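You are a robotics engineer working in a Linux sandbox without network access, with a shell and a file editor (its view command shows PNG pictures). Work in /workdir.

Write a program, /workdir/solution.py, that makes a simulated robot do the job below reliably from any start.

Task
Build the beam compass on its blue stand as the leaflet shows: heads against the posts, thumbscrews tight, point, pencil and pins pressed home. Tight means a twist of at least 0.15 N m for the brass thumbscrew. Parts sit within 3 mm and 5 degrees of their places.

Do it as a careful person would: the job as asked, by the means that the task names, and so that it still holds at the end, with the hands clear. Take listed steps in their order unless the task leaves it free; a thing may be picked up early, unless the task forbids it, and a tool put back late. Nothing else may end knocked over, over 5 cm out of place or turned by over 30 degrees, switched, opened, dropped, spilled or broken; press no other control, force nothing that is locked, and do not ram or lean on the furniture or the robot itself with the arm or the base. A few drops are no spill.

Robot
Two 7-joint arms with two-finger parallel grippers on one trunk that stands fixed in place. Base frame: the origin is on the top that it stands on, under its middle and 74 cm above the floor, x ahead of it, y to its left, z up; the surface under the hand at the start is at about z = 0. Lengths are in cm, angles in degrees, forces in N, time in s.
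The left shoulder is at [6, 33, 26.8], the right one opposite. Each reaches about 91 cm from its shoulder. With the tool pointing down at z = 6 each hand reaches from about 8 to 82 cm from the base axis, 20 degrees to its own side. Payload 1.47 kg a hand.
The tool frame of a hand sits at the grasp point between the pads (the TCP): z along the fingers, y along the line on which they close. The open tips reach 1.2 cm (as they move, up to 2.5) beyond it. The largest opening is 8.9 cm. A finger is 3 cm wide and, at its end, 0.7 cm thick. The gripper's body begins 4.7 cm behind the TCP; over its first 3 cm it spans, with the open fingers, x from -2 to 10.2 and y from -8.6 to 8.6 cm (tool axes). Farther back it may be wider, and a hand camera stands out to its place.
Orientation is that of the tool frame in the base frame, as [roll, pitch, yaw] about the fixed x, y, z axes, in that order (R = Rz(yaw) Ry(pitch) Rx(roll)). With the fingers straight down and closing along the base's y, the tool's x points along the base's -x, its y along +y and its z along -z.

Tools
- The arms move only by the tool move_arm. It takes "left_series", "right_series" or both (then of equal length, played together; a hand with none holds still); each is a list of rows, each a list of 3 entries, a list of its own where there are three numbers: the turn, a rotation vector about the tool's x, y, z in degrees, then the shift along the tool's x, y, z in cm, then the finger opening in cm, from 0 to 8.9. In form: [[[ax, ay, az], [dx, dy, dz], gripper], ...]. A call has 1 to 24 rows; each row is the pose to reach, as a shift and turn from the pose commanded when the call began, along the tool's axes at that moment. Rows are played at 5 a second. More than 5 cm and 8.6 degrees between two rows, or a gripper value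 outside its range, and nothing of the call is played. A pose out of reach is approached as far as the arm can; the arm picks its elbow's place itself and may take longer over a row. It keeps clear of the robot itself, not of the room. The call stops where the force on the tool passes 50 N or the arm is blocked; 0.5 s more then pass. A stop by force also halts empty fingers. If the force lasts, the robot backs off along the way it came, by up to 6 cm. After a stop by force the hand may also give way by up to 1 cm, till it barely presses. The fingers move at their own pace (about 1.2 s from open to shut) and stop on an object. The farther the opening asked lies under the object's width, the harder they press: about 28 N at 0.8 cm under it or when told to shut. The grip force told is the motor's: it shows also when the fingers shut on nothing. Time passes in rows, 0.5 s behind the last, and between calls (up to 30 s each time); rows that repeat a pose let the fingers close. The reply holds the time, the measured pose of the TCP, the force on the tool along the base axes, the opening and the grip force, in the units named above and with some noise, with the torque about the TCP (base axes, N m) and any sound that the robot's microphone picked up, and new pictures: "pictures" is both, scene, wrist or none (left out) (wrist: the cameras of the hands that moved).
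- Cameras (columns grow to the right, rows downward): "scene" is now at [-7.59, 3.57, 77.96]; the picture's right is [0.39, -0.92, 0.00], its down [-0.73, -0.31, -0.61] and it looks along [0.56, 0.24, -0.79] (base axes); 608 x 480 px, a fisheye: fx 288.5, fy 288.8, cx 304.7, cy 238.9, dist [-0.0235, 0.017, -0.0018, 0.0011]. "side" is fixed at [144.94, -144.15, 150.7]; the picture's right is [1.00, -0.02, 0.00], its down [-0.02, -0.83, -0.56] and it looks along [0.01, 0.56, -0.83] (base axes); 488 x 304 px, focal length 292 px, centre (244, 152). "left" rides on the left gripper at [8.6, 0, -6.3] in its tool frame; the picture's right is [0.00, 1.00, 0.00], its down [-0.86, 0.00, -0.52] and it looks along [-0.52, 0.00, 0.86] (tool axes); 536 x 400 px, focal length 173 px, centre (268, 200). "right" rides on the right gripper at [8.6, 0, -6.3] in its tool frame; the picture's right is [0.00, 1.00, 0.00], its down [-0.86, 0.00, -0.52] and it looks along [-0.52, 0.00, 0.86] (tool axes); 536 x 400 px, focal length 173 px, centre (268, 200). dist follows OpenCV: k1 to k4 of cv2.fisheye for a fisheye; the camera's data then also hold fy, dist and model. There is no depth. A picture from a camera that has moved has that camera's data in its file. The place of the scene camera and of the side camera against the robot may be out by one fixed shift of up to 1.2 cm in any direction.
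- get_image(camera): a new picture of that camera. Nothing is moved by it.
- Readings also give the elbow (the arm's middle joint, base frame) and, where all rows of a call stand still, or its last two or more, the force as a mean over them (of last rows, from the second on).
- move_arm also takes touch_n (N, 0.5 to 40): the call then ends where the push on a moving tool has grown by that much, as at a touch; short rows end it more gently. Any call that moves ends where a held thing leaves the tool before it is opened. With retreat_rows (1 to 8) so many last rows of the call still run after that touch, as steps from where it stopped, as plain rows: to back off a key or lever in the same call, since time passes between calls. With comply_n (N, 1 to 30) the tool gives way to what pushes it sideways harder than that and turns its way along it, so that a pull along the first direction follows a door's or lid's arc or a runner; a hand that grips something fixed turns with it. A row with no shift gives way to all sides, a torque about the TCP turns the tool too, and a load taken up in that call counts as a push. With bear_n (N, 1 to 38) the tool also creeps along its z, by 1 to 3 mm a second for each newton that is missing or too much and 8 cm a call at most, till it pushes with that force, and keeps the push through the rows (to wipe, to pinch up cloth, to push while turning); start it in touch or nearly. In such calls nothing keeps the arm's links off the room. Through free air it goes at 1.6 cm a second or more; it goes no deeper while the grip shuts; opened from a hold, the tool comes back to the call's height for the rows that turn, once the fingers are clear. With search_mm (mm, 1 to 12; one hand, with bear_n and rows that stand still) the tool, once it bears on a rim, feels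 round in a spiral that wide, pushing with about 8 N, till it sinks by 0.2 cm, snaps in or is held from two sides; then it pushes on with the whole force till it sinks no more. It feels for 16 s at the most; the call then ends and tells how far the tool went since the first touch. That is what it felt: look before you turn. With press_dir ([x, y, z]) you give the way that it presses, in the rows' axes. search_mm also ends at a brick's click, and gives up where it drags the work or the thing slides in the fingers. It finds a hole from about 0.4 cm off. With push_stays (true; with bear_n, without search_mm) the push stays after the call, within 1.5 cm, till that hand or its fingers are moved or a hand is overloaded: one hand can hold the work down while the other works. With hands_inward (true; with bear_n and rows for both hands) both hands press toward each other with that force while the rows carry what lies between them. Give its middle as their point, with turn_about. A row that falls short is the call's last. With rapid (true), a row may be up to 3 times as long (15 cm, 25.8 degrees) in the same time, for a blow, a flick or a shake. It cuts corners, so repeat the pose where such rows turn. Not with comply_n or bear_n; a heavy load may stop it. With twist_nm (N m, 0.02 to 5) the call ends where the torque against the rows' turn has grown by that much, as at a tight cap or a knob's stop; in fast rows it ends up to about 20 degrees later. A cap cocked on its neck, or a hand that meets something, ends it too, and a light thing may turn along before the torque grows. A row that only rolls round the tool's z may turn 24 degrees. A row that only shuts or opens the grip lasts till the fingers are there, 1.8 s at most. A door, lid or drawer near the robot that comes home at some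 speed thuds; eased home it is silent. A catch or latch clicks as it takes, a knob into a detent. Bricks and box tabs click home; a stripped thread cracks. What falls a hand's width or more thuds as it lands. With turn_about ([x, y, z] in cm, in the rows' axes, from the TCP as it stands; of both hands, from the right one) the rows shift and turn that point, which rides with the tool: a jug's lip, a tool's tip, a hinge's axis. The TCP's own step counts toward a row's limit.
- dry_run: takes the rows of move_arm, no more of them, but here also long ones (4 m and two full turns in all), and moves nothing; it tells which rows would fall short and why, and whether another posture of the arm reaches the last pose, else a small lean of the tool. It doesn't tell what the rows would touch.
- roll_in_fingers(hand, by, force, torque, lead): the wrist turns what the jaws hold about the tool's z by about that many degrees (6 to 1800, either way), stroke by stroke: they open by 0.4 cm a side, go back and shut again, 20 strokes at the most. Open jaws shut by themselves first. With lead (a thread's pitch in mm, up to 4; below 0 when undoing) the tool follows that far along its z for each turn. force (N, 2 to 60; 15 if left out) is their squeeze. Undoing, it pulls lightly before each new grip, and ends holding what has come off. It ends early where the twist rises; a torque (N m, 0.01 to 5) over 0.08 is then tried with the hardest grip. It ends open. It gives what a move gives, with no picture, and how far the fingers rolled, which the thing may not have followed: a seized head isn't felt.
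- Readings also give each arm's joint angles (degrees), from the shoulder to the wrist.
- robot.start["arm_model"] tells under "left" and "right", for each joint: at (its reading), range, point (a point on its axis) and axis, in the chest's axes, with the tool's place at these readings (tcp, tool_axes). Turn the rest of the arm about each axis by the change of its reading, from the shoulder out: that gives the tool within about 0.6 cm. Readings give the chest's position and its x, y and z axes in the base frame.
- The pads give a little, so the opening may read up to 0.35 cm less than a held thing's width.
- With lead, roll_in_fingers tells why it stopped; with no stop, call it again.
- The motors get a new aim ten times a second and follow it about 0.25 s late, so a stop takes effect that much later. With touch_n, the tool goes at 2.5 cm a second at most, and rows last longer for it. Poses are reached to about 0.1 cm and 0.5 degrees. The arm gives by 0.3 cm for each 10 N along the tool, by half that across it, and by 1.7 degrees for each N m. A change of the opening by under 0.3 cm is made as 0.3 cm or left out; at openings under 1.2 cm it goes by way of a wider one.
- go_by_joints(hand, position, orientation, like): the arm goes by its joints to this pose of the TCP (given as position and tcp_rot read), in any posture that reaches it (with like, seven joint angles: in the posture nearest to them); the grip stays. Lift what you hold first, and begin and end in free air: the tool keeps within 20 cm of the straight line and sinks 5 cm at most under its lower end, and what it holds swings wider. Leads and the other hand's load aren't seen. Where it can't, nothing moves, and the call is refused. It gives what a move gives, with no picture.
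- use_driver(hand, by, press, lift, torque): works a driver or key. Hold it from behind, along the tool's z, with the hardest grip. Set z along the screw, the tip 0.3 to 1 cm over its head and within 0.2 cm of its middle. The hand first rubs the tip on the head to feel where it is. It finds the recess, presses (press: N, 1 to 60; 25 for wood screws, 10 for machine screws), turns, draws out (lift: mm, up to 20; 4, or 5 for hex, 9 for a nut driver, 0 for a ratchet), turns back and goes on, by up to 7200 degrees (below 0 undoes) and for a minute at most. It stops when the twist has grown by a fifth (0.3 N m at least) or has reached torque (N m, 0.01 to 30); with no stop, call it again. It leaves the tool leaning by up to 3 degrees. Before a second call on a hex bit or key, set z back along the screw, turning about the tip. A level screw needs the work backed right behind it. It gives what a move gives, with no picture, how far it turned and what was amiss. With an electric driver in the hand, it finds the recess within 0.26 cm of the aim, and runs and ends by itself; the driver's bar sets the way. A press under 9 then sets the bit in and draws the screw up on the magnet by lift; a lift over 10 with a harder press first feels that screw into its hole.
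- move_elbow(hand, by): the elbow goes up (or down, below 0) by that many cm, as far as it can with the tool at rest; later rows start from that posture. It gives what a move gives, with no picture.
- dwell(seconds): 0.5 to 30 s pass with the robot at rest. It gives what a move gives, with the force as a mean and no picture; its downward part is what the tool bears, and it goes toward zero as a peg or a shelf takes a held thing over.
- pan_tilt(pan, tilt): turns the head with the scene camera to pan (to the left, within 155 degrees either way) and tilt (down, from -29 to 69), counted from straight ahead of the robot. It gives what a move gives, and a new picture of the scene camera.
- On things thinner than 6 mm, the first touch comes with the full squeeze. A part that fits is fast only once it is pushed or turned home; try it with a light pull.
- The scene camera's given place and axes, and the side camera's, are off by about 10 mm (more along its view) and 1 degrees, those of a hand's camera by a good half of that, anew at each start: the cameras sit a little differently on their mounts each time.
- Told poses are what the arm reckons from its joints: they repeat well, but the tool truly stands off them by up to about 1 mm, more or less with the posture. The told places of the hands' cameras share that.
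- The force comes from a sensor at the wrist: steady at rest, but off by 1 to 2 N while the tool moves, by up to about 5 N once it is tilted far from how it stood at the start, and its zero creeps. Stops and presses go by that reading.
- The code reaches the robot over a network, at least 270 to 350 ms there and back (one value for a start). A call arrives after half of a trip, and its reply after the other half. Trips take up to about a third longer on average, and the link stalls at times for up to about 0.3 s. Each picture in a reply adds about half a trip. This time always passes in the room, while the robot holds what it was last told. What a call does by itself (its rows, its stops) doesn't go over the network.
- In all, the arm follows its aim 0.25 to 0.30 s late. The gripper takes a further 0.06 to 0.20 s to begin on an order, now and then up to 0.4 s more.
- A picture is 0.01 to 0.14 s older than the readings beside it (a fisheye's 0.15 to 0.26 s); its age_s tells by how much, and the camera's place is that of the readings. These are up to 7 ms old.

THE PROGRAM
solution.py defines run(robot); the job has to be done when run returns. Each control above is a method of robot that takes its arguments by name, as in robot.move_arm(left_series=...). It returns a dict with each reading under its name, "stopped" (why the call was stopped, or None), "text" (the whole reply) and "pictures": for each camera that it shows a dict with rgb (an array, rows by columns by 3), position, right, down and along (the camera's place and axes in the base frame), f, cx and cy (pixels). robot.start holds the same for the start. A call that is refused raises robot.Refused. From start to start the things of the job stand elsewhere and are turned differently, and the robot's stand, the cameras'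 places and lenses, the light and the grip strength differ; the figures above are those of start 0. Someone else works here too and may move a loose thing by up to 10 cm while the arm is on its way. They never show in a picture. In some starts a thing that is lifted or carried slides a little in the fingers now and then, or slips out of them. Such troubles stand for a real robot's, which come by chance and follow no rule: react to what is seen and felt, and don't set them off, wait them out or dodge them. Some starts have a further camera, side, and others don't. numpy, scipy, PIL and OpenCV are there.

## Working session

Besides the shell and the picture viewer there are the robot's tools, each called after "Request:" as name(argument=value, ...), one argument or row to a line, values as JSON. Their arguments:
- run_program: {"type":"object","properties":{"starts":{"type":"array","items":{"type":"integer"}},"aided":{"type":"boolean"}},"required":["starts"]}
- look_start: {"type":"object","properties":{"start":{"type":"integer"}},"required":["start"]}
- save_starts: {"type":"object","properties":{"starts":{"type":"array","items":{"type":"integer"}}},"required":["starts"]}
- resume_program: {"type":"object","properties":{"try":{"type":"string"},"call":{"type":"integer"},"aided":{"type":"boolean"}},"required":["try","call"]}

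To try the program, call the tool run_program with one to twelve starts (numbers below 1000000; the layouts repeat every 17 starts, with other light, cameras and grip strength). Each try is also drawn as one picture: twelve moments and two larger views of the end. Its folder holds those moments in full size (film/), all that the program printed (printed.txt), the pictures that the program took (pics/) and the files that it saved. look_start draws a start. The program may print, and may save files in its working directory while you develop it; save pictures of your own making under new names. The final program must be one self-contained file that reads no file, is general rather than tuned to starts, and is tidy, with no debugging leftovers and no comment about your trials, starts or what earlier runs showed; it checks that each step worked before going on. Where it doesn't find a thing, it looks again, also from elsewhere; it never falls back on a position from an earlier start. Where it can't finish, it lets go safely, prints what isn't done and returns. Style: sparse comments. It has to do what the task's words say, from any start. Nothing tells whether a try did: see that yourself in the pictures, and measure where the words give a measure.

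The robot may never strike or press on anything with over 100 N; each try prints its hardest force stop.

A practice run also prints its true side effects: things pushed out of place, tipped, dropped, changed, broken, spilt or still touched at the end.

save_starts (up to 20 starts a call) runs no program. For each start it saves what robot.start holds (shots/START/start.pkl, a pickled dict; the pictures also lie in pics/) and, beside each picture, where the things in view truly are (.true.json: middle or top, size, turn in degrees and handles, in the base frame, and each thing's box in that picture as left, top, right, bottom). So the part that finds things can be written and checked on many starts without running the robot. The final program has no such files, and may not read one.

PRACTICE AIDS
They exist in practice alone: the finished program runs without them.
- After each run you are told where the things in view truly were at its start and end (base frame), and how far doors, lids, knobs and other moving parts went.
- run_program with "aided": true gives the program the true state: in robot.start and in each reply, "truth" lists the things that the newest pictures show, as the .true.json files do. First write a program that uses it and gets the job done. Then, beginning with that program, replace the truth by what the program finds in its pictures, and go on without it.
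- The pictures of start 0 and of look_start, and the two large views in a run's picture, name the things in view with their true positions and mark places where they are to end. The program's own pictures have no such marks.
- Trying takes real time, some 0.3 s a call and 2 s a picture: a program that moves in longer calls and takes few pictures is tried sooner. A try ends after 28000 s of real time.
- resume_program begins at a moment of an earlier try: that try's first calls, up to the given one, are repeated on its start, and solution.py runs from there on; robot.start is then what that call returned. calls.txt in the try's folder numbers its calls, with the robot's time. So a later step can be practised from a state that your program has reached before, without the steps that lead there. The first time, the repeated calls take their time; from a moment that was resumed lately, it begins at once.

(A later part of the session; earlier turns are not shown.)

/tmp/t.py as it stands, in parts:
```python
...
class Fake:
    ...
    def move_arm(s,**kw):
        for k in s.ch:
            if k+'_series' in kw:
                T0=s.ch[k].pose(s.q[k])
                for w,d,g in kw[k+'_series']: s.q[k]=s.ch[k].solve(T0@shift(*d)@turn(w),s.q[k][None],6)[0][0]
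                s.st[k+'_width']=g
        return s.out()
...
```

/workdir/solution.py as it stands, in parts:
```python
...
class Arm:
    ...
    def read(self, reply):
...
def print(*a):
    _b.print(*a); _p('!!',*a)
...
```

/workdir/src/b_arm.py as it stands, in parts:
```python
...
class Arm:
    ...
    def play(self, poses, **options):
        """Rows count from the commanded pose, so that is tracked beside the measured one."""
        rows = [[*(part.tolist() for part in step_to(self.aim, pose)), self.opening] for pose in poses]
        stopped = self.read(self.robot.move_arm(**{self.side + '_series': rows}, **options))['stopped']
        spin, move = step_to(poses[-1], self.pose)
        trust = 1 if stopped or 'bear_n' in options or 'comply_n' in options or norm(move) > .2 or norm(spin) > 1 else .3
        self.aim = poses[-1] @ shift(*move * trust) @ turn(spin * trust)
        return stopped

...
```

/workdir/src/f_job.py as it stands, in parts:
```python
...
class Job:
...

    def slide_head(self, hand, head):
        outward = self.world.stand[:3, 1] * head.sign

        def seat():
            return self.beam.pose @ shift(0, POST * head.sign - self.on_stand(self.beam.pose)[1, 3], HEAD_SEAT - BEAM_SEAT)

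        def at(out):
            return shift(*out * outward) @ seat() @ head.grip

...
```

```bash
cd /workdir && for s in 0 1 2 3 4 5 6 8 10 11 14; do echo "--- $s"; grep -E '^== step slide|slide_head \{|gap .* true' runs/032_start$s/trace.txt | awk '/^==/{n=0} {n++; if(n<14) print}' | sed -e "s/'touch_n'/t/; s/'comply_n'/c/; s/'bear_n'/b/; s/slide_head//; s/  */ /g" | cut -c1-120; done
```

```text
--- 0
== step the dark head t=88 cpu 34 real 247
 r {t: 4} off [-0.05 -1.17 -0.08] at [ 40.33 -12.97 8.49] F [ 0.3 -0.6 -0.5] w 5.26 TOUCH 
 r {b: 5, c: 1} off [0.03 0.02 0.01] at [ 40.36 -12.95 8.5 ] F [ 0.2 -4.6 -1.1] w 5.26 
 r {b: 8, c: 1} off [-0.04 -0.01 -0. ] at [ 40.32 -12.89 8.53] F [ 1. -8.1 -0.3] w 5.26 
 r {b: 11, c: 1} off [ 0.02 -0.09 -0.01] at [ 40.33 -12.86 8.53] F [ -0.1 -10.5 1.1] w 5.26 
 r {t: 4} off [-0.03 -1.09 -0.11] at [ 40.34 -12.9 8.61] F [ 0.5 -0.7 -1.9] w 5.26 TOUCH 
 r {b: 5, c: 1} off [ 0.03 -0. -0.08] at [ 40.37 -12.9 8.53] F [-0.8 -5.6 1.3] w 5.26 
 r {b: 8, c: 1} off [-0.02 -0.06 0.04] at [ 40.36 -12.88 8.53] F [-0.1 -7.4 1.2] w 5.26 
 r {b: 11, c: 1} off [-0.03 0.2 0.08] at [ 40.33 -12.57 8.57] F [ -1. -10.2 0.5] w 5.26 
 r {t: 4} off [ 0.01 -1.3 0.01] at [ 40.37 -13.12 8.42] F [-0.1 -0.5 0.1] w 5.26 TOUCH 
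 r {b: 5, c: 1} off [0.01 0.5 0.1 ] at [ 40.38 -12.62 8.52] F [ 0.3 -0.3 0. ] w 5.26 
 r {b: 8, c: 1} off [ 0.01 1.96 -0.04] at [ 40.39 -10.66 8.48] F [-0.3 -9.2 1.3] w 5.26 
 r {t: 4, c: 1.5} off [ 0. -3.65 0.04] at [ 40.4 -10.63 8.48] F [ 0.2 -0.3 0.1] w 5.26 TOUCH 
== step the red head t=354 cpu 50 real 590
 l {t: 4} off [-0.02 1.02 -0.04] at [40.14 22.98 8.6 ] F [ 1.2 -0.7 -1.1] w 5.3 TOUCH 
 l {b: 5, c: 1} off [ 0.05 -1.46 0.01] at [40.19 21.52 8.61] F [ 0.3 -0.3 -1.2] w 5.3 
 l {t: 4, c: 1.5} off [-0.02 2.66 -0.07] at [40.17 20.59 8.58] F [-0.1 0. -0.7] w 5.3 TOUCH 
 l {t: 4, c: 1.5} off [-0. 3.56 0. ] at [40.17 20.58 8.58] F [ 0.6 -0.6 -0.6] w 5.3 TOUCH 
 l {t: 6, c: 1.5} off [ 0.03 -0.01 -0.04] at [40.2 17.01 8.54] F [-0.3 0. -0.4] w 5.3 
 l {t: 6, c: 1.5} off [ 0.03 0.38 -0.02] at [40.2 16.36 8.56] F [ 0.7 0.6 -0.7] w 5.3 TOUCH 
 gap -0.06 true 0.05
 gap 0.09 true 0.05
 gap 0.04 true -0.05
 gap 0.04 true 0.05
 gap -0.01 true 0.05
 gap 0.04 true -0.05
--- 1
== step the dark head t=91 cpu 27 real 242
 r {t: 4} off [ 0.03 -0.01 -0.06] at [ 40.27 -11.89 8.57] F [ 0. -0.2 0.2] w 5.33 
 r {t: 4, c: 1.5} off [ 0. 0.01 -0.05] at [40.26 -8.32 8.56] F [-0.3 -0.3 0.2] w 5.33 
 r {t: 4, c: 1.5} off [ 0.02 -0.59 -0.04] at [40.29 -6.41 8.57] F [-0.2 -0.9 0.2] w 5.33 TOUCH 
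 gap -0.02 true 0.05
== step the red head t=234 cpu 31 real 409
 l {t: 4} off [ 0.01 1.07 -0.04] at [40.29 22.97 8.59] F [-0.1 0.3 -0.5] w 5.27 TOUCH 
 l {b: 5, c: 1} off [ 0.01 -0.46 0.07] at [40.3 22.51 8.66] F [-0.2 0.6 -1. ] w 5.27 
 l {b: 8, c: 1} off [-0.06 -2.33 -0.03] at [40.24 20.17 8.66] F [-0.2 -0.3 -0.5] w 5.27 
 l {t: 4, c: 1.5} off [ 0.03 0.01 -0.04] at [40.27 16.65 8.64] F [-1.1 0. -0.8] w 5.27 
 l {t: 4, c: 1.5} off [ 0. 0.39 -0.04] at [40.24 16.3 8.64] F [ 0.2 1.2 -0.7] w 5.27 TOUCH 
 gap -0.05 true -0.05
 gap 0.03 true 0.05
 gap 0.11 true 0.05
 gap 0.09 true 0.05
 gap 0.04 true 0.05
 gap 0.12 true 0.15
 gap 0.05 true -0.05
--- 2
== step the dark head t=90 cpu 24 real 242
 r {t: 4} off [0.02 0.02 0. ] at [ 40.24 -12.24 8.67] F [-0.3 -0.1 -0.5] w 5.31 
 r {t: 4, c: 1.5} off [ 0. -0.01 0.01] at [40.23 -8.74 8.68] F [-0.8 -0.7 -0.6] w 5.31 
 r {t: 4, c: 1.5} off [ 0.03 -0.52 -0.05] at [40.26 -6.76 8.62] F [ 0. -0.9 0. ] w 5.31 TOUCH 
 gap -0.04 true 0.05
== step the red head t=287 cpu 41 real 484
 l {t: 4} off [-0.03 -0.04 -0. ] at [40.35 21.71 8.62] F [ 0. 0.2 -0.3] w 5.28 
 l {t: 4, c: 1.5} off [ 0. -0.01 -0.03] at [40.38 18.16 8.59] F [ 0. 0.4 -0.1] w 5.28 
 l {t: 4, c: 1.5} off [ 0. 0.5 -0. ] at [40.38 16.29 8.62] F [-0.4 0.9 -0.2] w 5.28 TOUCH 
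 gap -0.07 true -0.05
 gap 0.01 true 0.05
 gap 0.03 true 0.05
 gap 0.06 true 0.05
 gap -0.04 true 0.05
 gap 0.06 true 0.05
 gap 0.07 true -0.05
 gap 0.06 true 0.05
 gap 0.01 true 0.05
--- 3
== step the dark head t=92 cpu 27 real 251
 r {t: 4} off [ 0.02 -0.03 -0.02] at [ 40.22 -16.89 8.64] F [ 0. 0. -0.1] w 5.32 
 r {t: 4, c: 1.5} off [ 0.01 -0.04 -0.02] at [ 40.22 -13.38 8.63] F [-0.1 0. -0.1] w 5.32 
 r {t: 4, c: 1.5} off [ 0.05 -0.56 -0.01] at [ 40.26 -11.39 8.64] F [-0.1 -0.5 -0.1] w 5.32 TOUCH 
 gap -0.02 true 0.05
== step the red head t=238 cpu 32 real 413
 l {t: 4} off [ 0.02 1.2 -0.04] at [40.24 18. 8.51] F [0.2 0.3 0.3] w 5.32 TOUCH 
 l {b: 5, c: 1} off [ 0. -0.82 0.03] at [40.24 17.18 8.54] F [-0.7 -0.3 -0.3] w 5.32 
 l {t: 4, c: 1.5} off [-0.07 -0.01 0.02] at [40.18 13.63 8.57] F [ 0.5 -0.5 -0.2] w 5.32 
 l {t: 4, c: 1.5} off [0.05 0.52 0.03] at [40.29 11.35 8.58] F [-0.2 0.6 -0.2] w 5.32 TOUCH 
 gap -0.06 true -0.05
 gap 0.06 true 0.05
 gap 0.04 true 0.05
 gap -0.00 true 0.15
 gap 0.05 true 0.05
 gap 0.13 true 0.15
 gap 0.06 true -0.05
 gap 0.04 true 0.15
--- 4
== step the dark head t=95 cpu 26 real 250
 r {t: 4} off [-0.01 -1.15 -0.04] at [ 40.25 -12.93 8.63] F [-0.2 -0.6 -0.5] w 5.27 TOUCH 
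 r {b: 5, c: 1} off [-0. 0.03 0.02] at [ 40.25 -12.9 8.65] F [-0.7 -5.3 -0.7] w 5.27 
 r {b: 8, c: 1} off [-0. -0.06 -0.02] at [ 40.26 -12.88 8.65] F [-0.2 -7.1 -0.5] w 5.27 
 r {b: 11, c: 1} off [-0.01 -0.06 0.02] at [ 40.25 -12.83 8.69] F [ 0.7 -9.2 0.4] w 5.27 
 r {t: 4} off [ 0.04 -1.47 -0.03] at [ 40.3 -13.28 8.78] F [ 0.4 -1.1 -1.8] w 5.27 TOUCH 
 r {b: 5, c: 1} off [-0.01 0.42 -0.12] at [ 40.29 -12.86 8.66] F [-0.7 -5.6 -1.3] w 5.27 
 r {b: 8, c: 1} off [-0.01 -0.06 -0.04] at [ 40.29 -12.84 8.66] F [-0.4 -7.6 -0.7] w 5.27 
 r {b: 11, c: 1} off [ 0.01 -0.08 -0. ] at [ 40.31 -12.81 8.68] F [-0.3 -8.6 -0.3] w 5.27 
 r {t: 4} off [ 0.02 -1.07 0.04] at [ 40.28 -12.84 8.56] F [-0.1 0. 0.2] w 5.27 TOUCH 
 r {b: 5, c: 1} off [0.01 0. 0.01] at [ 40.29 -12.84 8.57] F [-0.2 -4.8 -0.3] w 5.27 
 r {b: 8, c: 1} off [-0. -0.05 -0.01] at [ 40.29 -12.82 8.57] F [ 0.5 -6.5 -0.2] w 5.27 
 r {b: 11, c: 1} off [-0. -0.08 -0.01] at [ 40.28 -12.8 8.57] F [ 1.5 -9.8 -1.4] w 5.27 
== step the red head t=427 cpu 124 real 795
 l {t: 4} off [-0.01 1.17 0.02] at [40.22 23.12 8.58] F [0.5 0.2 0. ] w 5.27 TOUCH 
 l {b: 5, c: 1} off [-0.01 -0.11 0.08] at [40.21 23.01 8.66] F [ 2.4 1.1 -0.9] w 5.27 
 l {b: 8, c: 1} off [ 0.07 -0.45 -0.03] at [40.24 22.54 8.66] F [ 2.3 0.9 -0.8] w 5.27 
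 l {b: 11, c: 1} off [ 0.13 -1.89 -0. ] at [40.34 20.64 8.68] F [-0.2 3.9 -1.3] w 5.27 
 l {t: 4, c: 1.5} off [-0.01 2.85 -0.09] at [40.34 19.89 8.63] F [0.8 0. 0. ] w 5.27 TOUCH 
 l {t: 4, c: 1.5} off [-0.03 0.08 0. ] at [40.32 16.44 8.63] F [ 1. 1.5 -0.1] w 5.27 
 l {t: 4, c: 1.5} off [-0.03 0.52 0. ] at [40.32 16.44 8.63] F [ 1.1 0.8 -0.4] w 5.27 TOUCH 
 gap -0.02 true 0.05
 gap 0.08 true 0.05
 gap 0.08 true 0.05
 gap 0.06 true 0.05
--- 5
== step the dark head t=93 cpu 26 real 241
 r {t: 4} off [-0.05 -0.03 -0.05] at [ 40.13 -11.8 8.65] F [ 0. -0.9 -2.1] w 5.33 
 r {t: 4, c: 1.5} off [-0.04 -1.28 -0.08] at [40.13 -9.54 8.61] F [ 0.5 1.6 -2.2] w 5.33 TOUCH 
 r {t: 4, c: 1.5} off [ 0.01 -3.18 -0.01] at [40.14 -9.25 8.6 ] F [ 0.5 1.4 -1.2] w 5.33 TOUCH 
 r {t: 6, c: 1.5} off [ 0.03 -0.57 -0.04] at [40.17 -6.35 8.56] F [ 0. -1.3 -0.3] w 5.33 TOUCH 
 gap 0.02 true 0.05
== step the red head t=234 cpu 30 real 414
 l {t: 4} off [ 0. 0.42 -0.05] at [40.32 22.35 8.62] F [ 0.1 0.4 -0.5] w 5.28 TOUCH 
 l {t: 4, c: 1.5} off [0.02 3.59 0. ] at [40.34 22.34 8.62] F [ 0.7 0.3 -0.5] w 5.28 TOUCH 
 l {t: 4, c: 1.5} off [-0.01 3.58 0. ] at [40.33 22.33 8.62] F [ 0.5 0.2 -0.3] w 5.28 TOUCH 
 l {t: 6, c: 1.5} off [0.02 3.58 0. ] at [40.35 22.32 8.62] F [ 0.3 0.4 -0.4] w 5.28 TOUCH 
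 l {t: 6, c: 1.5} off [0.01 3.56 0.01] at [40.36 22.3 8.63] F [ 0.6 0.1 -0.7] w 5.28 TOUCH 
 l {t: 8, c: 1.5} off [0.01 3.55 0. ] at [40.37 22.28 8.63] F [ 0.2 0.7 -0.6] w 5.28 TOUCH 
 l {t: 10, c: 1.5} off [0.01 3.55 0.01] at [40.38 22.27 8.64] F [ 0.2 0.7 -0.4] w 5.28 TOUCH 
 gap 5.92 true 5.95
 gap 5.48 true 5.45
 gap 5.47 true 5.45
 gap 5.47 true 5.45
 gap 5.49 true 5.45
--- 6
== step the dark head t=95 cpu 47 real 305
 r {t: 4} off [ 0.03 0.03 -0.04] at [ 40.25 -16.8 8.71] F [-0.9 0.2 -0.4] w 5.31 
 r {t: 4, c: 1.5} off [ 0.01 -0.01 -0.02] at [ 40.25 -13.25 8.72] F [-0.6 0.2 -0.5] w 5.31 
 r {t: 4, c: 1.5} off [ 0. -0.52 -0.01] at [ 40.25 -11.37 8.73] F [ 0. -0.6 -0.7] w 5.31 TOUCH 
 gap -0.03 true 0.05
== step the red head t=287 cpu 53 real 482
 l {t: 4} off [-0.02 0.02 -0.01] at [40.25 16.86 8.59] F [0. 0.2 0. ] w 5.27 
 l {t: 4, c: 1.5} off [-0.04 3.1 -0.02] at [40.23 16.41 8.58] F [-0.1 0.4 0.2] w 5.27 TOUCH 
 l {t: 4, c: 1.5} off [-0. 3.53 0. ] at [40.23 16.41 8.58] F [-0.1 0.5 0.3] w 5.27 TOUCH 
 l {t: 6, c: 1.5} off [-0. 3.52 0. ] at [40.23 16.4 8.58] F [0.1 0.4 0.3] w 5.27 TOUCH 
 l {t: 6, c: 1.5} off [-0. 3.51 -0. ] at [40.23 16.39 8.58] F [0. 0.4 0.6] w 5.27 TOUCH 
 l {t: 8, c: 1.5} off [0.01 3.49 0. ] at [40.24 16.36 8.58] F [ 0.5 -0.2 0.4] w 5.27 TOUCH 
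 l {t: 10, c: 1.5} off [ 0.03 3.56 -0.02] at [40.27 16.33 8.56] F [0.4 0.6 0.5] w 5.27 TOUCH 
 gap 5.02 true 5.05
 gap 4.96 true 5.05
 gap 4.99 true 5.05
 gap 4.99 true 5.05
 gap 5.02 true 5.05
--- 8
== step the dark head t=91 cpu 38 real 300
 r {t: 4} off [-0.02 -0.05 -0.05] at [ 40.24 -16.84 8.59] F [-1.1 -2.8 -0.1] w 5.33 
 r {t: 4, c: 1.5} off [-0.01 -3.51 -0.04] at [ 40.26 -16.77 8.59] F [ 0.1 0. -0.8] w 5.33 TOUCH 
 r {t: 4, c: 1.5} off [-0. -3.59 -0. ] at [ 40.27 -16.77 8.59] F [ 0.2 0. -0.5] w 5.33 TOUCH 
 r {t: 6, c: 1.5} off [-0.02 -3.58 0. ] at [ 40.26 -16.76 8.59] F [ 0. -0.3 -0.5] w 5.33 TOUCH 
 r {t: 6, c: 1.5} off [-0. -3.58 0. ] at [ 40.27 -16.76 8.59] F [-0.3 -0.6 -0.4] w 5.33 TOUCH 
 r {t: 8, c: 1.5} off [-0.02 -3.56 -0.01] at [ 40.26 -16.74 8.58] F [-0.2 0. -0.9] w 5.28 TOUCH 
 r {t: 10, c: 1.5} off [ 0.01 -3.56 0. ] at [ 40.28 -16.73 8.58] F [-0.1 -0.5 -0.5] w 5.28 TOUCH 
 gap 5.46 true 5.45
 gap 5.46 true 5.45
 gap 5.47 true 5.45
 gap 5.45 true 5.45
 gap 5.46 true 5.45
--- 10
== step the dark head t=95 cpu 26 real 251
 r {t: 4} off [ 0.02 -0.35 -0.04] at [ 40.27 -12.15 9.07] F [ 0.9 -0.1 0.7] w 5.28 TOUCH 
 r {t: 4, c: 1.5} off [-0. -3.51 0. ] at [ 40.27 -12.13 9.07] F [ 1. -0.1 0.5] w 5.28 TOUCH 
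 r {t: 4, c: 1.5} off [-0.01 -3.28 0.01] at [ 40.26 -11.81 9.08] F [ 0.5 -0.5 0.4] w 5.28 TOUCH 
 r {t: 6, c: 1.5} off [ 0.01 -3.59 -0. ] at [ 40.27 -11.81 9.08] F [ 0.5 -0.3 0.5] w 5.28 TOUCH 
 r {t: 6, c: 1.5} off [-0.01 -3.58 -0.01] at [ 40.26 -11.8 9.07] F [ 0.7 -0.2 0.5] w 5.28 TOUCH 
 r {t: 8, c: 1.5} off [ 0.01 -3.57 0. ] at [ 40.27 -11.79 9.07] F [ 0.6 -0.3 0.3] w 5.28 TOUCH 
 r {t: 10, c: 1.5} off [-0. -3.56 0. ] at [ 40.27 -11.77 9.07] F [ 0.8 -0.6 0.3] w 5.28 TOUCH 
 gap 5.42 true 5.45
 gap 5.46 true 5.45
 gap 5.43 true 5.45
 gap 5.45 true 5.45
 gap 5.45 true 5.45
--- 11
== step the dark head t=89 cpu 25 real 237
 r {t: 4} off [-0.01 -1.24 -0.06] at [ 40.27 -23.08 8.63] F [ 0. -0.5 -0.4] w 5.29 TOUCH 
 r {b: 5, c: 1} off [0.02 0.04 0.02] at [ 40.29 -23.04 8.65] F [ 0.6 -3.6 0. ] w 5.29 
 r {b: 8, c: 1} off [ 0.01 0.01 -0. ] at [ 40.29 -22.98 8.65] F [-0.8 -8.3 0.8] w 5.29 
 r {b: 11, c: 1} off [-0.02 -0.06 0.05] at [ 40.28 -22.92 8.68] F [ -0.6 -11.3 -0.4] w 5.29 
 r {t: 4} off [-0.01 -1.73 0.01] at [ 40.29 -23.6 8.87] F [ 0.2 -0.5 0. ] w 5.29 TOUCH 
 r {b: 5, c: 1} off [0.04 0.04 0.01] at [ 40.33 -23.56 8.88] F [-0.4 -5.9 0.9] w 5.29 
 r {b: 8, c: 1} off [ 0.01 -0.08 0.05] at [ 40.35 -23.55 8.9 ] F [ 0.3 -8.6 1.1] w 5.29 
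 r {b: 11, c: 1} off [ 0.01 -0.1 0.04] at [ 40.36 -23.52 8.91] F [ -0.1 -10.4 -0.6] w 5.29 
 r {t: 4} off [-0. -1.32 -0.03] at [ 40.29 -23.21 8.52] F [-0.1 -0.3 0.1] w 5.29 TOUCH 
 r {b: 5, c: 1} off [0.03 0.29 0.04] at [ 40.32 -22.92 8.56] F [ 0.9 -3.4 0.5] w 5.29 
 r {b: 8, c: 1} off [ 0. -0.04 0.02] at [ 40.31 -22.91 8.57] F [-0.6 -8.1 -1. ] w 5.29 
 r {b: 11, c: 1} off [ 0.02 -0.08 -0.04] at [ 40.34 -22.87 8.56] F [ 0.1 -10.3 -0.8] w 5.29 
== step the red head t=290 cpu 31 real 572
 l {t: 4} off [-0.01 -0.02 -0.01] at [40.29 11.89 8.65] F [ 0.4 0.2 -0.6] w 5.32 
 l {t: 4, c: 1.5} off [-0.04 0.04 -0.03] at [40.26 8.35 8.63] F [0.1 0.9 0. ] w 5.32 
 l {t: 4, c: 1.5} off [ 0.04 0.45 -0.02] at [40.34 6.36 8.64] F [ 0.2 1. -0.1] w 5.32 TOUCH 
 gap -0.02 true 0.05
 gap 0.09 true 0.05
 gap 0.03 true -0.05
 gap 0.03 true 0.15
--- 14
== step the dark head t=97 cpu 25 real 243
 r {t: 4} off [-0.06 -1.2 -0.07] at [ 40.18 -12.97 9.03] F [ 0. -0.5 -0.3] w 5.32 TOUCH 
 r {b: 5, c: 1} off [0.03 0.05 0.01] at [ 40.21 -12.92 9.04] F [ 0.6 -3.5 -1.1] w 5.32 
 r {b: 8, c: 1} off [ 0.03 -0.03 -0.03] at [ 40.23 -12.9 9.04] F [-0.4 -8.1 0. ] w 5.32 
 r {b: 11, c: 1} off [ 0. -0.02 0.03] at [ 40.24 -12.8 9.07] F [ 0.3 -11.1 -0.4] w 5.32 
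 r {t: 4} off [-0.01 -1.32 -0.08] at [ 40.24 -13.08 9.18] F [ 0.2 0. -1.5] w 5.32 TOUCH 
 r {b: 5, c: 1} off [ 0.01 0.28 -0.08] at [ 40.25 -12.8 9.1 ] F [-0.9 -0.3 -2.6] w 5.32 
 r {b: 8, c: 1} off [-0.04 2.79 -0.14] at [ 40.22 -10.01 9.04] F [ 0.4 -0.1 -1.6] w 5.32 
 r {t: 4, c: 1.5} off [-0.03 -0.04 -0.03] at [40.19 -6.55 9.06] F [ 0.5 0.3 -2.7] w 5.32 
 r {t: 4, c: 1.5} off [ 0.01 -0.43 -0.04] at [40.23 -6.22 9.05] F [ 0.2 -1.4 -1.5] w 5.32 TOUCH 
 gap 0.02 true 0.05
== step the red head t=260 cpu 30 real 440
```

```bash
cd /workdir && head -3 runs/032_start8/calls.txt | cut -c1-300; for s in 8 9 6 5 10 4 11; do echo "--- $s"; grep -nE 'touch_n.{1,3}4.*comply_n|comply_n.*touch_n' runs/032_start$s/calls.txt | head -12 | cut -c1-160; done
```

```text
1 4.7 s go_by_joints
2 9.0 s go_by_joints
3 11.1 s move_arm
--- 8
--- 9
--- 6
--- 5
--- 10
--- 4
--- 11
```

```bash
cd /workdir && for s in 4 11; do echo "--- $s"; awk '/^== step slide_head the dark/,/^== step slide_head the red/' runs/032_start$s/trace.txt | grep -vE 'shot ' | sed -e "s/'touch_n'/t/; s/'comply_n'/c/; s/'bear_n'/b/; s/slide_head//; s/  */ /g" | cut -c1-170; done
```

```text
--- 4
== step the dark head t=95 cpu 26 real 250
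 sight 0.75 0.75 0.25 0.17 dark [ 39.79 -17.39 0.86 0.16 0. 109.55] m=0.75 [22, 23] err [-0.02 -0.02 -0.04] tilt 0
 plan the dark head 0.2s None
 plan the dark head 44.4s ('pick', array([ 39.38, -16.22, 4.02]), array([179.92, 0.11, -70.45]), 'put z', array([ 0., 0., -1.]), 'x', array([ 0.5 , -0.87, 0. ]), 'grip', 
 confirm d=[ 0.03 -0.06 -0.01] dark [ 39.83 -17.46 0.9 -0.14 0.18 109.65] m=0.80 [24] err [ 0.01 -0.07 0. ] tilt 0
 r pick {t: 5} off [ 0.01 0.01 -0.02] at [ 39.42 -16.26 5. ] F [ 0. -0.1 0.8] w 4.19 
 r pick {t: 5} off [0.01 0.01 0.02] at [ 39.42 -16.26 4.04] F [-0.2 -0.2 0.3] w 4.19 
 confirm d=[-0.02 0.01 -0.02] dark [ 39.81 -17.44 0.88 -0.04 0.01 109.56] m=0.77 [24, 25] err [-0.01 -0.06 -0.02] tilt 0
 r lay {t: 3} off [0.06 0.03 0.01] at [ 39.02 -16.9 5.36] F [-0.4 -0.2 0.1] w 3.01 
 r lay {t: 3} off [0.01 0.05 0.49] at [ 38.97 -16.89 4.07] F [-0.1 -0.8 1.3] w 3.01 TOUCH 
 sight 0.76 0.76 0.20 0.10 dark [ 39.6 -17.97 0.9 -0.04 0.19 119.96] m=0.76 [26, 27] err [-0.02 0.01 -0. ] tilt 0
 plan the dark head 0.4s None
 plan the dark head 49.3s ('pick', array([ 38.98, -16.88, 4.03]), array([179.88, -0.11, -60.04]), 'put z', array([ 0., 0., -1.]), 'x', array([-0.5 , 0.87, 0. ]), 'grip', 
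 confirm d=[ 0.01 -0.02 -0.01] dark [ 39.62 -17.99 0.9 -0.05 0. 119.85] m=0.78 [28] err [-0.01 -0.01 0. ] tilt 0
 r pick {t: 5} off [-0. -0.07 -0.03] at [ 38.99 -16.98 4.99] F [-0.2 -0.2 0.2] w 4.19 
 r pick {t: 5} off [-0.02 -0.04 0. ] at [ 38.97 -16.95 4.02] F [ 0.2 -0.2 0.3] w 4.19 
 confirm d=[-0.01 -0.01 -0.03] dark [ 39.61 -18.01 0.87 -0.11 -0.05 119.79] m=0.74 [28, 29] err [-0.02 -0.02 -0.03] tilt 0
 r lay {t: 3} off [-0.01 0. -0.03] at [ 38.95 -16.93 5.3 ] F [-0.2 -0.3 0.1] w 3.01 
 r lay {t: 3} off [0.01 0. 0.48] at [ 38.97 -16.93 4.04] F [-0.3 -0.2 1.2] w 3.01 TOUCH 
 sight 0.75 0.75 0.18 0.09 dark [ 38.35 -15.87 0.85 0.04 0.1 -60.03] m=0.75 [30, 31] err [-0.03 0.04 -0.05] tilt 0
 plan the dark head 0.5s ('pick', array([ 38.24, -17.38, 3.62]), array([-179.9 , 0.02, 29.97]), 'put z', array([ 0., -0., -1.]), 'x', array([-0., 1., -0.]), 'grip', array
 confirm d=[ 0. -0.02 0. ] dark [ 38.34 -15.89 0.91 -0.26 0.44 -60.23] m=0.74 [32] err [-0.02 0.02 0.01] tilt 0
 r pick {t: 5} off [ 0.01 0.05 -0.01] at [ 38.27 -17.35 4.62] F [-0.2 -0.1 0.3] w 6.52 
 r pick {t: 5} off [ 0.03 -0.04 0.01] at [ 38.28 -17.44 3.64] F [0. 0.1 0.3] w 6.52 
 confirm d=[ 0.02 0. -0.03] dark [ 38.37 -15.9 0.88 -0.03 -0.01 -59.91] m=0.69 [32, 33] err [-0. 0.02 -0.02] tilt 0
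 l touch {t: 3} off [-0.01 0.04 0.54] at [39.06 11.85 10.92] F [-0.2 0.2 0.1] w 0.0 TOUCH 
 felt -0.06 holding
 l holding {b: 15, 'push_stays': True, c: 1} off [-0. -0.02 -0.02] at [39.06 11.83 10.9 ] F [-0.2 0.5 15.5] w 0.0 
 check_grip d=[0.01 0.01 0.01] dark [ 42.09 -13.57 9.96 -1.34 0.13 -0.18] m=0.73 [35] err [ 0.04 0.07 -0.05] tilt 1
 locate d=[-0.06 -0.09 -0.15] compass stand [38.99 5. -0.15 -0.22 0.21 0.04] m=0.54 [34, 35, 36] err [ 0. 0.02 -0.15] tilt 0
 locate d=[ 0.02 0.11 -0.04] beam [39.01 5.02 6.51 -0.3 -0.05 0.09] m=0.61 [34, 35, 36] err [ 0.01 0.03 -0.19] tilt 0
 check_grip d=[-0. 0. -0.] dark [ 39.05 -13.47 5.94 0.04 -0.12 -0.31] m=0.73 [36] err [-0.01 0.02 -0.06] tilt 1
 r {t: 4} off [-0.01 -1.15 -0.04] at [ 40.25 -12.93 8.63] F [-0.2 -0.6 -0.5] w 5.27 TOUCH 
 r {b: 5, c: 1} off [-0. 0.03 0.02] at [ 40.25 -12.9 8.65] F [-0.7 -5.3 -0.7] w 5.27 
 r {b: 8, c: 1} off [-0. -0.06 -0.02] at [ 40.26 -12.88 8.65] F [-0.2 -7.1 -0.5] w 5.27 
 r {b: 11, c: 1} off [-0.01 -0.06 0.02] at [ 40.25 -12.83 8.69] F [ 0.7 -9.2 0.4] w 5.27 
 r {t: 4} off [ 0.04 -1.47 -0.03] at [ 40.3 -13.28 8.78] F [ 0.4 -1.1 -1.8] w 5.27 TOUCH 
 r {b: 5, c: 1} off [-0.01 0.42 -0.12] at [ 40.29 -12.86 8.66] F [-0.7 -5.6 -1.3] w 5.27 
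 r {b: 8, c: 1} off [-0.01 -0.06 -0.04] at [ 40.29 -12.84 8.66] F [-0.4 -7.6 -0.7] w 5.27 
 r {b: 11, c: 1} off [ 0.01 -0.08 -0. ] at [ 40.31 -12.81 8.68] F [-0.3 -8.6 -0.3] w 5.27 
 r {t: 4} off [ 0.02 -1.07 0.04] at [ 40.28 -12.84 8.56] F [-0.1 0. 0.2] w 5.27 TOUCH 
 r {b: 5, c: 1} off [0.01 0. 0.01] at [ 40.29 -12.84 8.57] F [-0.2 -4.8 -0.3] w 5.27 
 r {b: 8, c: 1} off [-0. -0.05 -0.01] at [ 40.29 -12.82 8.57] F [ 0.5 -6.5 -0.2] w 5.27 
 r {b: 11, c: 1} off [-0. -0.08 -0.01] at [ 40.28 -12.8 8.57] F [ 1.5 -9.8 -1.4] w 5.27 
 r {t: 4} off [-0.07 -1.23 -0.05] at [ 40.33 -13.03 8.63] F [-0.6 0.5 -0.1] w 5.27 TOUCH 
 r {b: 5, c: 1} off [-0.05 1.01 -0.01] at [ 40.28 -12.02 8.62] F [ 0.1 0.3 -0.3] w 5.27 
 r {t: 4, c: 1.5} off [ 0.01 -0.03 -0.05] at [40.29 -8.51 8.58] F [-0.5 0.1 0.2] w 5.27 
 r {t: 4, c: 1.5} off [-0.01 -0.45 -0.05] at [40.27 -6.27 8.58] F [-0.2 -0.8 0.3] w 5.27 TOUCH 
 locate d=[0.03 0.02 0.04] compass stand [39.01 5.03 0.04 0.08 -0. 0.09] m=0.55 [37, 38] err [ 0.01 -0.07 0.04] tilt 0
 locate d=[-0.1 -0.06 -0.07] dark [38.96 -5.42 5.84 0.05 0.56 -0.07] m=0.71 [37, 38] err [ 0.03 -0.02 -0.07] tilt 1
 gap 0.00 true 0.05
== step the red head t=427 cpu 124 real 795
--- 11
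== step the dark head t=89 cpu 25 real 237
 sight 0.75 0.75 0.23 0.10 dark [ 32.78 -27.28 0.84 0.18 -0.26 -169.21] m=0.75 [22, 23] err [-0.05 -0.01 -0.07] tilt 0
 plan the dark head 0.9s ('pick', array([ 31.38, -26.68, 3.62]), array([-179.9 , -0.19, -79.21]), 'put z', array([ 0. , 0.01, -1. ]), 'x', array([0. , 1. , 0.01]), 'grip'
 confirm d=[-0.03 -0.01 -0.01] dark [ 32.74 -27.27 0.9 -0.14 0.63 -169.09] m=0.74 [24] err [-0.08 -0.02 -0. ] tilt 0
 r pick {t: 5} off [ 0.02 0.01 -0.01] at [ 31.38 -26.69 4.61] F [0.1 0. 0. ] w 6.48 
 r pick {t: 5} off [-0. -0.06 -0.04] at [ 31.36 -26.75 3.58] F [0. 0.1 0.1] w 6.48 
 confirm d=[ 0.01 0. -0.05] dark [ 32.75 -27.27 0.85 -0.16 0.66 -169.03] m=0.69 [24, 25] err [-0.07 -0.02 -0.05] tilt 0
 l touch {t: 3} off [-0.04 -0.05 0.53] at [38.99 1.55 10.91] F [0.1 0.1 0.7] w 0.0 TOUCH 
 felt -0.07 holding
 l holding {b: 15, 'push_stays': True, c: 1} off [ 0.01 -0.01 -0.01] at [39. 1.54 10.9 ] F [ 0. -0.4 13.7] w 0.0 
 check_grip d=[0.02 0. 0.02] dark [ 42.05 -23.75 9.84 0. 0.21 0.15] m=0.71 [27] err [ 0.01 -0.05 -0.06] tilt 1
 locate d=[ 0.02 0.05 -0.1 ] compass stand [39.05 -5.03 -0.1 0.12 -0.11 -0. ] m=0.54 [26, 27, 28] err [ 0.04 -0.04 -0.1 ] tilt 0
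 locate d=[ 0.01 0.03 -0.11] beam [39.08 -5.09 6.5 -0.37 -0.42 0.05] m=0.58 [26, 27, 28] err [ 0.07 -0.08 -0.2 ] tilt 0
 check_grip d=[-0. 0.01 -0. ] dark [ 39.06 -23.74 5.85 0.19 -0.12 0.36] m=0.70 [28] err [ 0.01 -0.04 -0.05] tilt 1
 r {t: 4} off [-0.01 -1.24 -0.06] at [ 40.27 -23.08 8.63] F [ 0. -0.5 -0.4] w 5.29 TOUCH 
 r {b: 5, c: 1} off [0.02 0.04 0.02] at [ 40.29 -23.04 8.65] F [ 0.6 -3.6 0. ] w 5.29 
 r {b: 8, c: 1} off [ 0.01 0.01 -0. ] at [ 40.29 -22.98 8.65] F [-0.8 -8.3 0.8] w 5.29 
 r {b: 11, c: 1} off [-0.02 -0.06 0.05] at [ 40.28 -22.92 8.68] F [ -0.6 -11.3 -0.4] w 5.29 
 r {t: 4} off [-0.01 -1.73 0.01] at [ 40.29 -23.6 8.87] F [ 0.2 -0.5 0. ] w 5.29 TOUCH 
 r {b: 5, c: 1} off [0.04 0.04 0.01] at [ 40.33 -23.56 8.88] F [-0.4 -5.9 0.9] w 5.29 
 r {b: 8, c: 1} off [ 0.01 -0.08 0.05] at [ 40.35 -23.55 8.9 ] F [ 0.3 -8.6 1.1] w 5.29 
 r {b: 11, c: 1} off [ 0.01 -0.1 0.04] at [ 40.36 -23.52 8.91] F [ -0.1 -10.4 -0.6] w 5.29 
 r {t: 4} off [-0. -1.32 -0.03] at [ 40.29 -23.21 8.52] F [-0.1 -0.3 0.1] w 5.29 TOUCH 
 r {b: 5, c: 1} off [0.03 0.29 0.04] at [ 40.32 -22.92 8.56] F [ 0.9 -3.4 0.5] w 5.29 
 r {b: 8, c: 1} off [ 0. -0.04 0.02] at [ 40.31 -22.91 8.57] F [-0.6 -8.1 -1. ] w 5.29 
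 r {b: 11, c: 1} off [ 0.02 -0.08 -0.04] at [ 40.34 -22.87 8.56] F [ 0.1 -10.3 -0.8] w 5.29 
 r {t: 4} off [-0.04 -1.44 0. ] at [ 40.4 -23.31 8.72] F [-0.1 -0.6 -0.5] w 5.29 TOUCH 
 r {b: 5, c: 1} off [-0.09 0.27 -0.08] at [ 40.31 -23.04 8.64] F [-0.2 0.1 -2.4] w 5.29 
 r {b: 8, c: 1} off [ 0.03 0.2 -0.05] at [ 40.34 -22.84 8.66] F [-1.2 -8.5 0.9] w 5.29 
 r {b: 11, c: 1} off [-0.03 -0.1 0.03] at [ 40.33 -22.81 8.67] F [ -1.1 -11.4 1.1] w 5.29 
 r {t: 4} off [ 0.06 -1.27 -0.06] at [ 40.19 -23.17 8.66] F [ 0.4 -0.1 -0.3] w 5.29 TOUCH 
 r {b: 5, c: 1} off [ 0.04 0.25 -0.03] at [ 40.23 -22.92 8.63] F [ 1.3 -3.4 -0.1] w 5.29 
 r {b: 8, c: 1} off [-0.01 0.28 0.01] at [ 40.2 -22.59 8.64] F [ 2.8 1.2 -1.1] w 5.29 
 r {b: 11, c: 1} off [ 0.06 2.63 -0.06] at [ 40.22 -19.98 8.61] F [ 0. -0.3 0.1] w 5.29 
 r {t: 4, c: 1.5} off [0.06 0.08 0.01] at [ 40.28 -16.37 8.62] F [-0.9 0.2 0.1] w 5.29 
 r {t: 4, c: 1.5} off [ 0.06 -0.45 0.02] at [ 40.28 -16.32 8.63] F [ 0.1 -0.6 0. ] w 5.29 TOUCH 
 locate d=[-0.01 0.12 -0.07] compass stand [39.05 -4.92 -0.08 -0.06 -0.11 0.04] m=0.53 [29, 30] err [ 0.04 -0.01 -0.07] tilt 0
 locate d=[-0.05 -0.06 -0.04] dark [ 39.01 -15.38 5.8 -0.32 0.55 -0.3 ] m=0.73 [29, 30] err [-0.02 0.02 -0.12] tilt 1
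 gap 0.01 true 0.05
== step the red head t=290 cpu 31 real 572
```

```bash
cd /workdir && for s in 8 9 6 5 10 4 11; do n=$(grep -nE 'shot [0-9]+ . t=[0-9]+ slide_head$' runs/032_start$s/trace.txt | tail -1 | cut -d: -f2-); [ $s = 4 -o $s = 11 ] && n=$(grep -E 'shot [0-9]+ r t=[0-9]+ slide_head$' runs/032_start$s/trace.txt | tail -1); t=$(echo $n | sed 's/.*t=\([0-9]*\).*/\1/'); echo "--- $s $n"; awk -v t=$t '$2>=t-0.6 && c<12 {printf "%s|", $0; c++}' runs/032_start$s/calls.txt | sed 's/move_arm//g'; echo; done
```

```text
--- 8    shot 34 r t=253 slide_head
111 253.4 s |112 253.7 s get_image|113 255.2 s |114 256.5 s |115 257.7 s |116 262.0 s |117 263.2 s |118 264.6 s |119 265.9 s |120 267.2 s |121 268.7 s |122 270.3 s |
--- 9    shot 29 r t=216 slide_head
94 216.4 s |95 216.8 s get_image|96 218.4 s |97 219.7 s |98 224.0 s |99 226.2 s |100 227.6 s |101 229.1 s |102 230.5 s |103 232.0 s |104 233.7 s |105 235.4 s |
--- 6    shot 49 l t=423 slide_head
171 423.4 s |172 423.8 s get_image|173 425.4 s |174 426.7 s |175 428.0 s |176 432.3 s |177 434.2 s |178 435.6 s |179 437.1 s |180 438.6 s |181 440.1 s |182 441.8 s |
--- 5    shot 45 l t=441 slide_head
169 440.8 s |170 441.2 s get_image|171 442.9 s |172 446.7 s |173 448.1 s |174 449.5 s |175 450.9 s |176 452.4 s |177 453.9 s |178 455.6 s |179 457.5 s |180 459.2 s |
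--- 10    shot 28 r t=219 slide_head
93 218.8 s |94 219.2 s get_image|95 220.8 s |96 224.8 s |97 226.1 s |98 227.9 s |99 229.3 s |100 230.7 s |101 232.2 s |102 233.9 s |103 235.8 s |104 237.5 s |
--- 4    shot 36 r t=351 slide_head
133 350.7 s |134 351.0 s get_image|135 352.6 s |136 353.9 s |137 355.1 s |138 358.1 s |139 360.6 s |140 363.0 s |141 365.5 s |142 367.5 s |143 368.8 s |144 370.0 s |
--- 11    shot 28 r t=205 slide_head
92 205.0 s |93 205.4 s get_image|94 206.9 s |95 209.8 s |96 212.2 s |97 214.8 s |98 217.2 s |99 219.3 s |100 220.5 s |101 221.8 s |102 223.9 s |103 226.3 s |
```

```bash
cd /workdir && cat > dev/ex_jam.py <<'EOF'
MODE=%r
import numpy as np, math
from scipy.spatial.transform import Rotation
def run(robot):
    r=robot.start
    side='right' if abs(r['right_width']-5.3)<.3 else 'left'
    sign=1 if side=='left' else -1
    R=Rotation.from_euler('xyz',r[side+'_tcp_rot'],degrees=True).as_matrix()
    inward=np.array([0,-sign,0.]); y0=r[side+'_position'][1]
    def show(tag,r):
        p=r[side+'_position']; print(tag,'t',r['time'],'adv %%.2f'%%((p[1]-y0)*-sign),np.round(p,2),r[side+'_contact_force'],r[side+'_moment'],(r['stopped'] or '')[:60]); return (p[1]-y0)*-sign
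    def rows(vs): return {side+'_series':[[[0,0,0],(np.array(v)@R).tolist(),0] for v in vs]}
    show('start',r)
    kind,b,rad,c=MODE
    for k in range(4):
        o=dict(comply_n=c) if c else {}
        if kind=='dither':
            vs=[rad*min(1,(i+1)/2)*np.array([math.cos(i*math.pi/3+k),0,math.sin(i*math.pi/3+k)]) for i in range(8)]+[np.zeros(3)]
            r=robot.move_arm(**rows(vs),bear_n=b,press_dir=(inward@R).tolist(),**o)
        elif kind=='search':
            r=robot.move_arm(**rows([np.zeros(3)]*3),bear_n=b,press_dir=(inward@R).tolist(),search_mm=rad)
            print(r['text'][:400])
        a=show(kind,r)
        if a>.8: break
    r=robot.move_arm(**rows([inward*.15*(i+1) for i in range(20)]),touch_n=4,comply_n=1.5); show('slide',r)
EOF
cat > dev/mk_jam.py <<'EOF'
import sys
open('/workdir/solution.py','w').write(open('/workdir/dev/ex_jam.py').read()%(eval(sys.argv[1]),))
EOF
python3 dev/mk_jam.py "('dither',3,.15,0)"
```

```text
(no output)
```

Request:
resume_program(
  try="032_start9",
  call=100,
)

```text
start 9: the program ran to its end; ended at 240 s after 5 calls; force stops 0; side effects: bc beam is still touched; bc head0 is still touched; picture: runs/033_start9/film.png
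truly, at the start (base frame, cm): compass beam middle [53.4, 1.4, 2.5], turned 101.0 degrees; dark sliding head middle [40.1, -20.0, 2.7], turned -66.0 degrees; red sliding head middle [45.0, 24.5, 2.7], turned 180.0 degrees; brass thumbscrew middle [38.4, -30.2, 1.7], turned -3.0 degrees; steel centre point middle [48.5, -17.9, 4.9], turned 90.0 degrees; black stop pin middle [47.1, -34.2, 1.5], turned -103.0 degrees; brass thumbscrew middle [44.9, 35.0, 1.7], turned 60.0 degrees; blue pencil stub middle [48.6, 28.0, 4.9], turned 90.0 degrees; black stop pin middle [47.4, 39.8, 1.5], turned 111.0 degrees; compass stand middle [39.5, 5.0, 4.6], turned 90.0 degrees; compass board middle [44.5, 5.0, 2.2], turned 90.0 degrees
truly, at the end (base frame, cm): compass beam middle [39.0, 5.0, 7.6], turned 90.0 degrees; dark sliding head middle [40.2, -10.2, 7.6], turned 90.0 degrees; red sliding head middle [45.0, 24.6, 2.7], turned 180.0 degrees; brass thumbscrew middle [38.4, -30.2, 1.7], turned -3.0 degrees; steel centre point middle [48.5, -17.9, 4.9], turned 90.0 degrees; black stop pin middle [47.1, -34.2, 1.5], turned -103.0 degrees; brass thumbscrew middle [44.9, 35.0, 1.7], turned 60.0 degrees; blue pencil stub middle [48.6, 28.0, 4.9], turned 90.0 degrees; black stop pin middle [47.4, 39.8, 1.5], turned 111.0 degrees; compass stand middle [39.5, 5.0, 4.6], turned 90.0 degrees; compass board middle [44.5, 5.0, 2.2], turned 90.0 degrees; compass leaflet middle [15.7, 0.0, 13.3], turned 90.0 degrees; squaring jig middle [17.2, 6.5, -18.5], turned 90.0 degrees; dark head cheek middle [17.0, -24.0, -20.7], turned 90.0 degrees; clamping bar middle [14.0, -16.2, -20.6], turned 90.0 degrees; square board middle [13.0, 5.0, -22.0], turned 90.0 degrees
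start t 227.6 adv 0.00 [ 40.2  -11.15   8.57] [0.2, -0.1, 0.3] [-0.03, -0.04, 0.02] stopped in row 3 (right hand): the force on the tool changed
dither t 230.3 adv 0.01 [ 40.23 -11.14   8.57] [-1.4, -3.2, 0.9] [-0.02, -0.03, 0.09] 
dither t 233.0 adv 0.02 [ 40.19 -11.13   8.57] [-0.9, -2.9, 0.6] [-0.03, -0.04, 0.05] 
dither t 235.8 adv 0.03 [ 40.2  -11.12   8.57] [-1.5, -5.5, 1.4] [0.01, -0.03, 0.09] 
dither t 238.5 adv 0.04 [ 40.2  -11.11   8.57] [-1.3, -3.2, 0.7] [-0.01, -0.03, 0.06] 
slide t 239.8 adv 0.05 [ 40.23 -11.1    8.57] [0.0, -0.4, -0.5] [-0.02, -0.07, 0.05] stopped in row 3 (right hand): the force on the tool changed
```

Request:
resume_program(
  try="032_start11",
  call=95,
)

```text
start 11: the program ran to its end; ended at 220 s after 4 calls; force stops 0; side effects: bc beam is still touched; bc head0 is still touched; picture: runs/034_start11/film.png
truly, at the start (base frame, cm): compass beam middle [54.0, -5.0, 2.7], turned 90.0 degrees; dark sliding head middle [31.6, -27.5, 2.7], turned -79.0 degrees; red sliding head middle [43.6, 19.3, 2.7], turned 24.0 degrees; brass thumbscrew middle [35.8, -32.7, 1.7], turned 146.0 degrees; steel centre point middle [48.5, -28.0, 4.9], turned 90.0 degrees; black stop pin middle [46.6, -41.5, 1.5], turned 176.0 degrees; brass thumbscrew middle [42.5, 37.0, 1.3], turned 81.0 degrees; blue pencil stub middle [48.6, 18.0, 4.9], turned 90.0 degrees; black stop pin middle [45.2, 29.1, 1.5], turned -139.0 degrees; compass stand middle [39.5, -5.0, 4.6], turned 90.0 degrees; compass board middle [44.5, -5.0, 2.2], turned 90.0 degrees; compass leaflet middle [16.5, -5.3, 13.3], turned 92.0 degrees
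truly, at the end (base frame, cm): compass beam middle [39.1, -5.0, 7.6], turned -90.0 degrees; dark sliding head middle [40.3, -20.5, 7.7], turned 89.0 degrees; red sliding head middle [43.6, 19.3, 2.7], turned 24.0 degrees; brass thumbscrew middle [35.8, -32.7, 1.7], turned 146.0 degrees; steel centre point middle [48.5, -28.0, 4.9], turned 90.0 degrees; brass thumbscrew middle [42.5, 37.0, 1.3], turned 81.0 degrees; blue pencil stub middle [48.6, 18.0, 4.9], turned 90.0 degrees; black stop pin middle [45.2, 29.1, 1.5], turned -139.0 degrees; compass stand middle [39.5, -5.0, 4.6], turned 90.0 degrees; compass board middle [44.5, -5.0, 2.2], turned 90.0 degrees; compass leaflet middle [16.5, -5.3, 13.3], turned 92.0 degrees; squaring jig middle [17.2, -3.5, -18.5], turned 90.0 degrees; clamping bar middle [14.0, -26.2, -20.6], turned 90.0 degrees; square board middle [13.0, -5.0, -22.0], turned 90.0 degrees
start t 209.8 adv 0.00 [ 40.26 -23.07   8.64] [0.0, -0.5, -0.4] [-0.04, 0.0, 0.02] stopped in row 10 (right hand): the force on the tool change
dither t 212.4 adv 0.02 [ 40.28 -23.05   8.68] [-1.1, -3.0, -1.6] [-0.06, 0.02, 0.07] 
dither t 215.0 adv 0.31 [ 40.27 -22.76   8.67] [-1.2, -0.9, -1.6] [-0.03, 0.01, 0.05] 
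dither t 217.6 adv 0.90 [ 40.29 -22.17   8.68] [0.0, -0.2, -2.2] [-0.06, 0.01, 0.02] 
slide t 220.0 adv 1.61 [ 40.28 -21.46   8.62] [0.3, -0.7, -1.0] [-0.05, 0.02, 0.02] stopped in row 8 (right hand): the force on the tool changed
```

Request:
resume_program(
  try="032_start8",
  call=118,
)

```text
start 8: the program ran to its end; ended at 277 s after 5 calls; force stops 0; side effects: bc beam is still touched; bc head0 is still touched; picture: runs/035_start8/film.png
truly, at the start (base frame, cm): compass beam middle [54.0, 0.0, 2.7], turned 90.0 degrees; dark sliding head middle [33.0, -25.2, 2.7], turned -93.0 degrees; red sliding head middle [38.0, 22.1, 2.7], turned -148.0 degrees; brass thumbscrew middle [41.2, -32.1, 1.7], turned 18.0 degrees; steel centre point middle [48.5, -23.0, 4.9], turned 90.0 degrees; black stop pin middle [43.2, -39.4, 1.5], turned -96.0 degrees; brass thumbscrew middle [40.0, 39.5, 1.7], turned -140.0 degrees; blue pencil stub middle [48.6, 23.0, 4.9], turned 90.0 degrees; black stop pin middle [46.3, 38.3, 1.5], turned 132.0 degrees; compass stand middle [39.5, 0.0, 4.6], turned 90.0 degrees; compass board middle [44.5, 0.0, 2.2], turned 90.0 degrees; compass leaflet middle [16.1, -2.3, 13.3], turned 91.0 degrees
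truly, at the end (base frame, cm): compass beam middle [39.0, 0.1, 7.6], turned -90.0 degrees; dark sliding head middle [40.3, -15.9, 7.6], turned 90.0 degrees; red sliding head middle [38.1, 22.1, 2.7], turned -148.0 degrees; brass thumbscrew middle [41.2, -32.1, 1.7], turned 18.0 degrees; steel centre point middle [48.5, -22.9, 4.9], turned 90.0 degrees; black stop pin middle [43.2, -39.4, 1.5], turned -96.0 degrees; brass thumbscrew middle [40.0, 39.5, 1.7], turned -140.0 degrees; blue pencil stub middle [48.6, 23.0, 4.9], turned 90.0 degrees; black stop pin middle [46.3, 38.3, 1.5], turned 132.0 degrees; compass stand middle [39.5, 0.0, 4.6], turned 90.0 degrees; compass board middle [44.5, 0.0, 2.2], turned 90.0 degrees; compass leaflet middle [16.1, -2.3, 13.3], turned 91.0 degrees
start t 264.6 adv 0.00 [ 40.27 -16.78   8.58] [0.2, 0.0, -0.5] [0.03, -0.04, 0.1] stopped in row 3 (right hand): the force on the tool changed
dither t 267.2 adv 0.00 [ 40.3  -16.78   8.59] [-1.7, -3.6, -0.1] [0.06, -0.04, 0.14] 
dither t 269.8 adv 0.01 [ 40.27 -16.77   8.59] [-1.1, -3.8, -1.1] [0.04, -0.05, 0.14] 
dither t 272.5 adv 0.01 [ 40.24 -16.77   8.59] [-0.9, -3.5, -1.0] [0.03, -0.04, 0.12] 
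dither t 275.1 adv 0.01 [ 40.24 -16.77   8.59] [-1.3, -3.7, -0.7] [0.02, -0.07, 0.11] 
slide t 276.4 adv 0.02 [ 40.29 -16.76   8.59] [-0.5, -1.0, -1.0] [0.01, -0.04, 0.11] stopped in row 3 (right hand): the force on the tool changed
```

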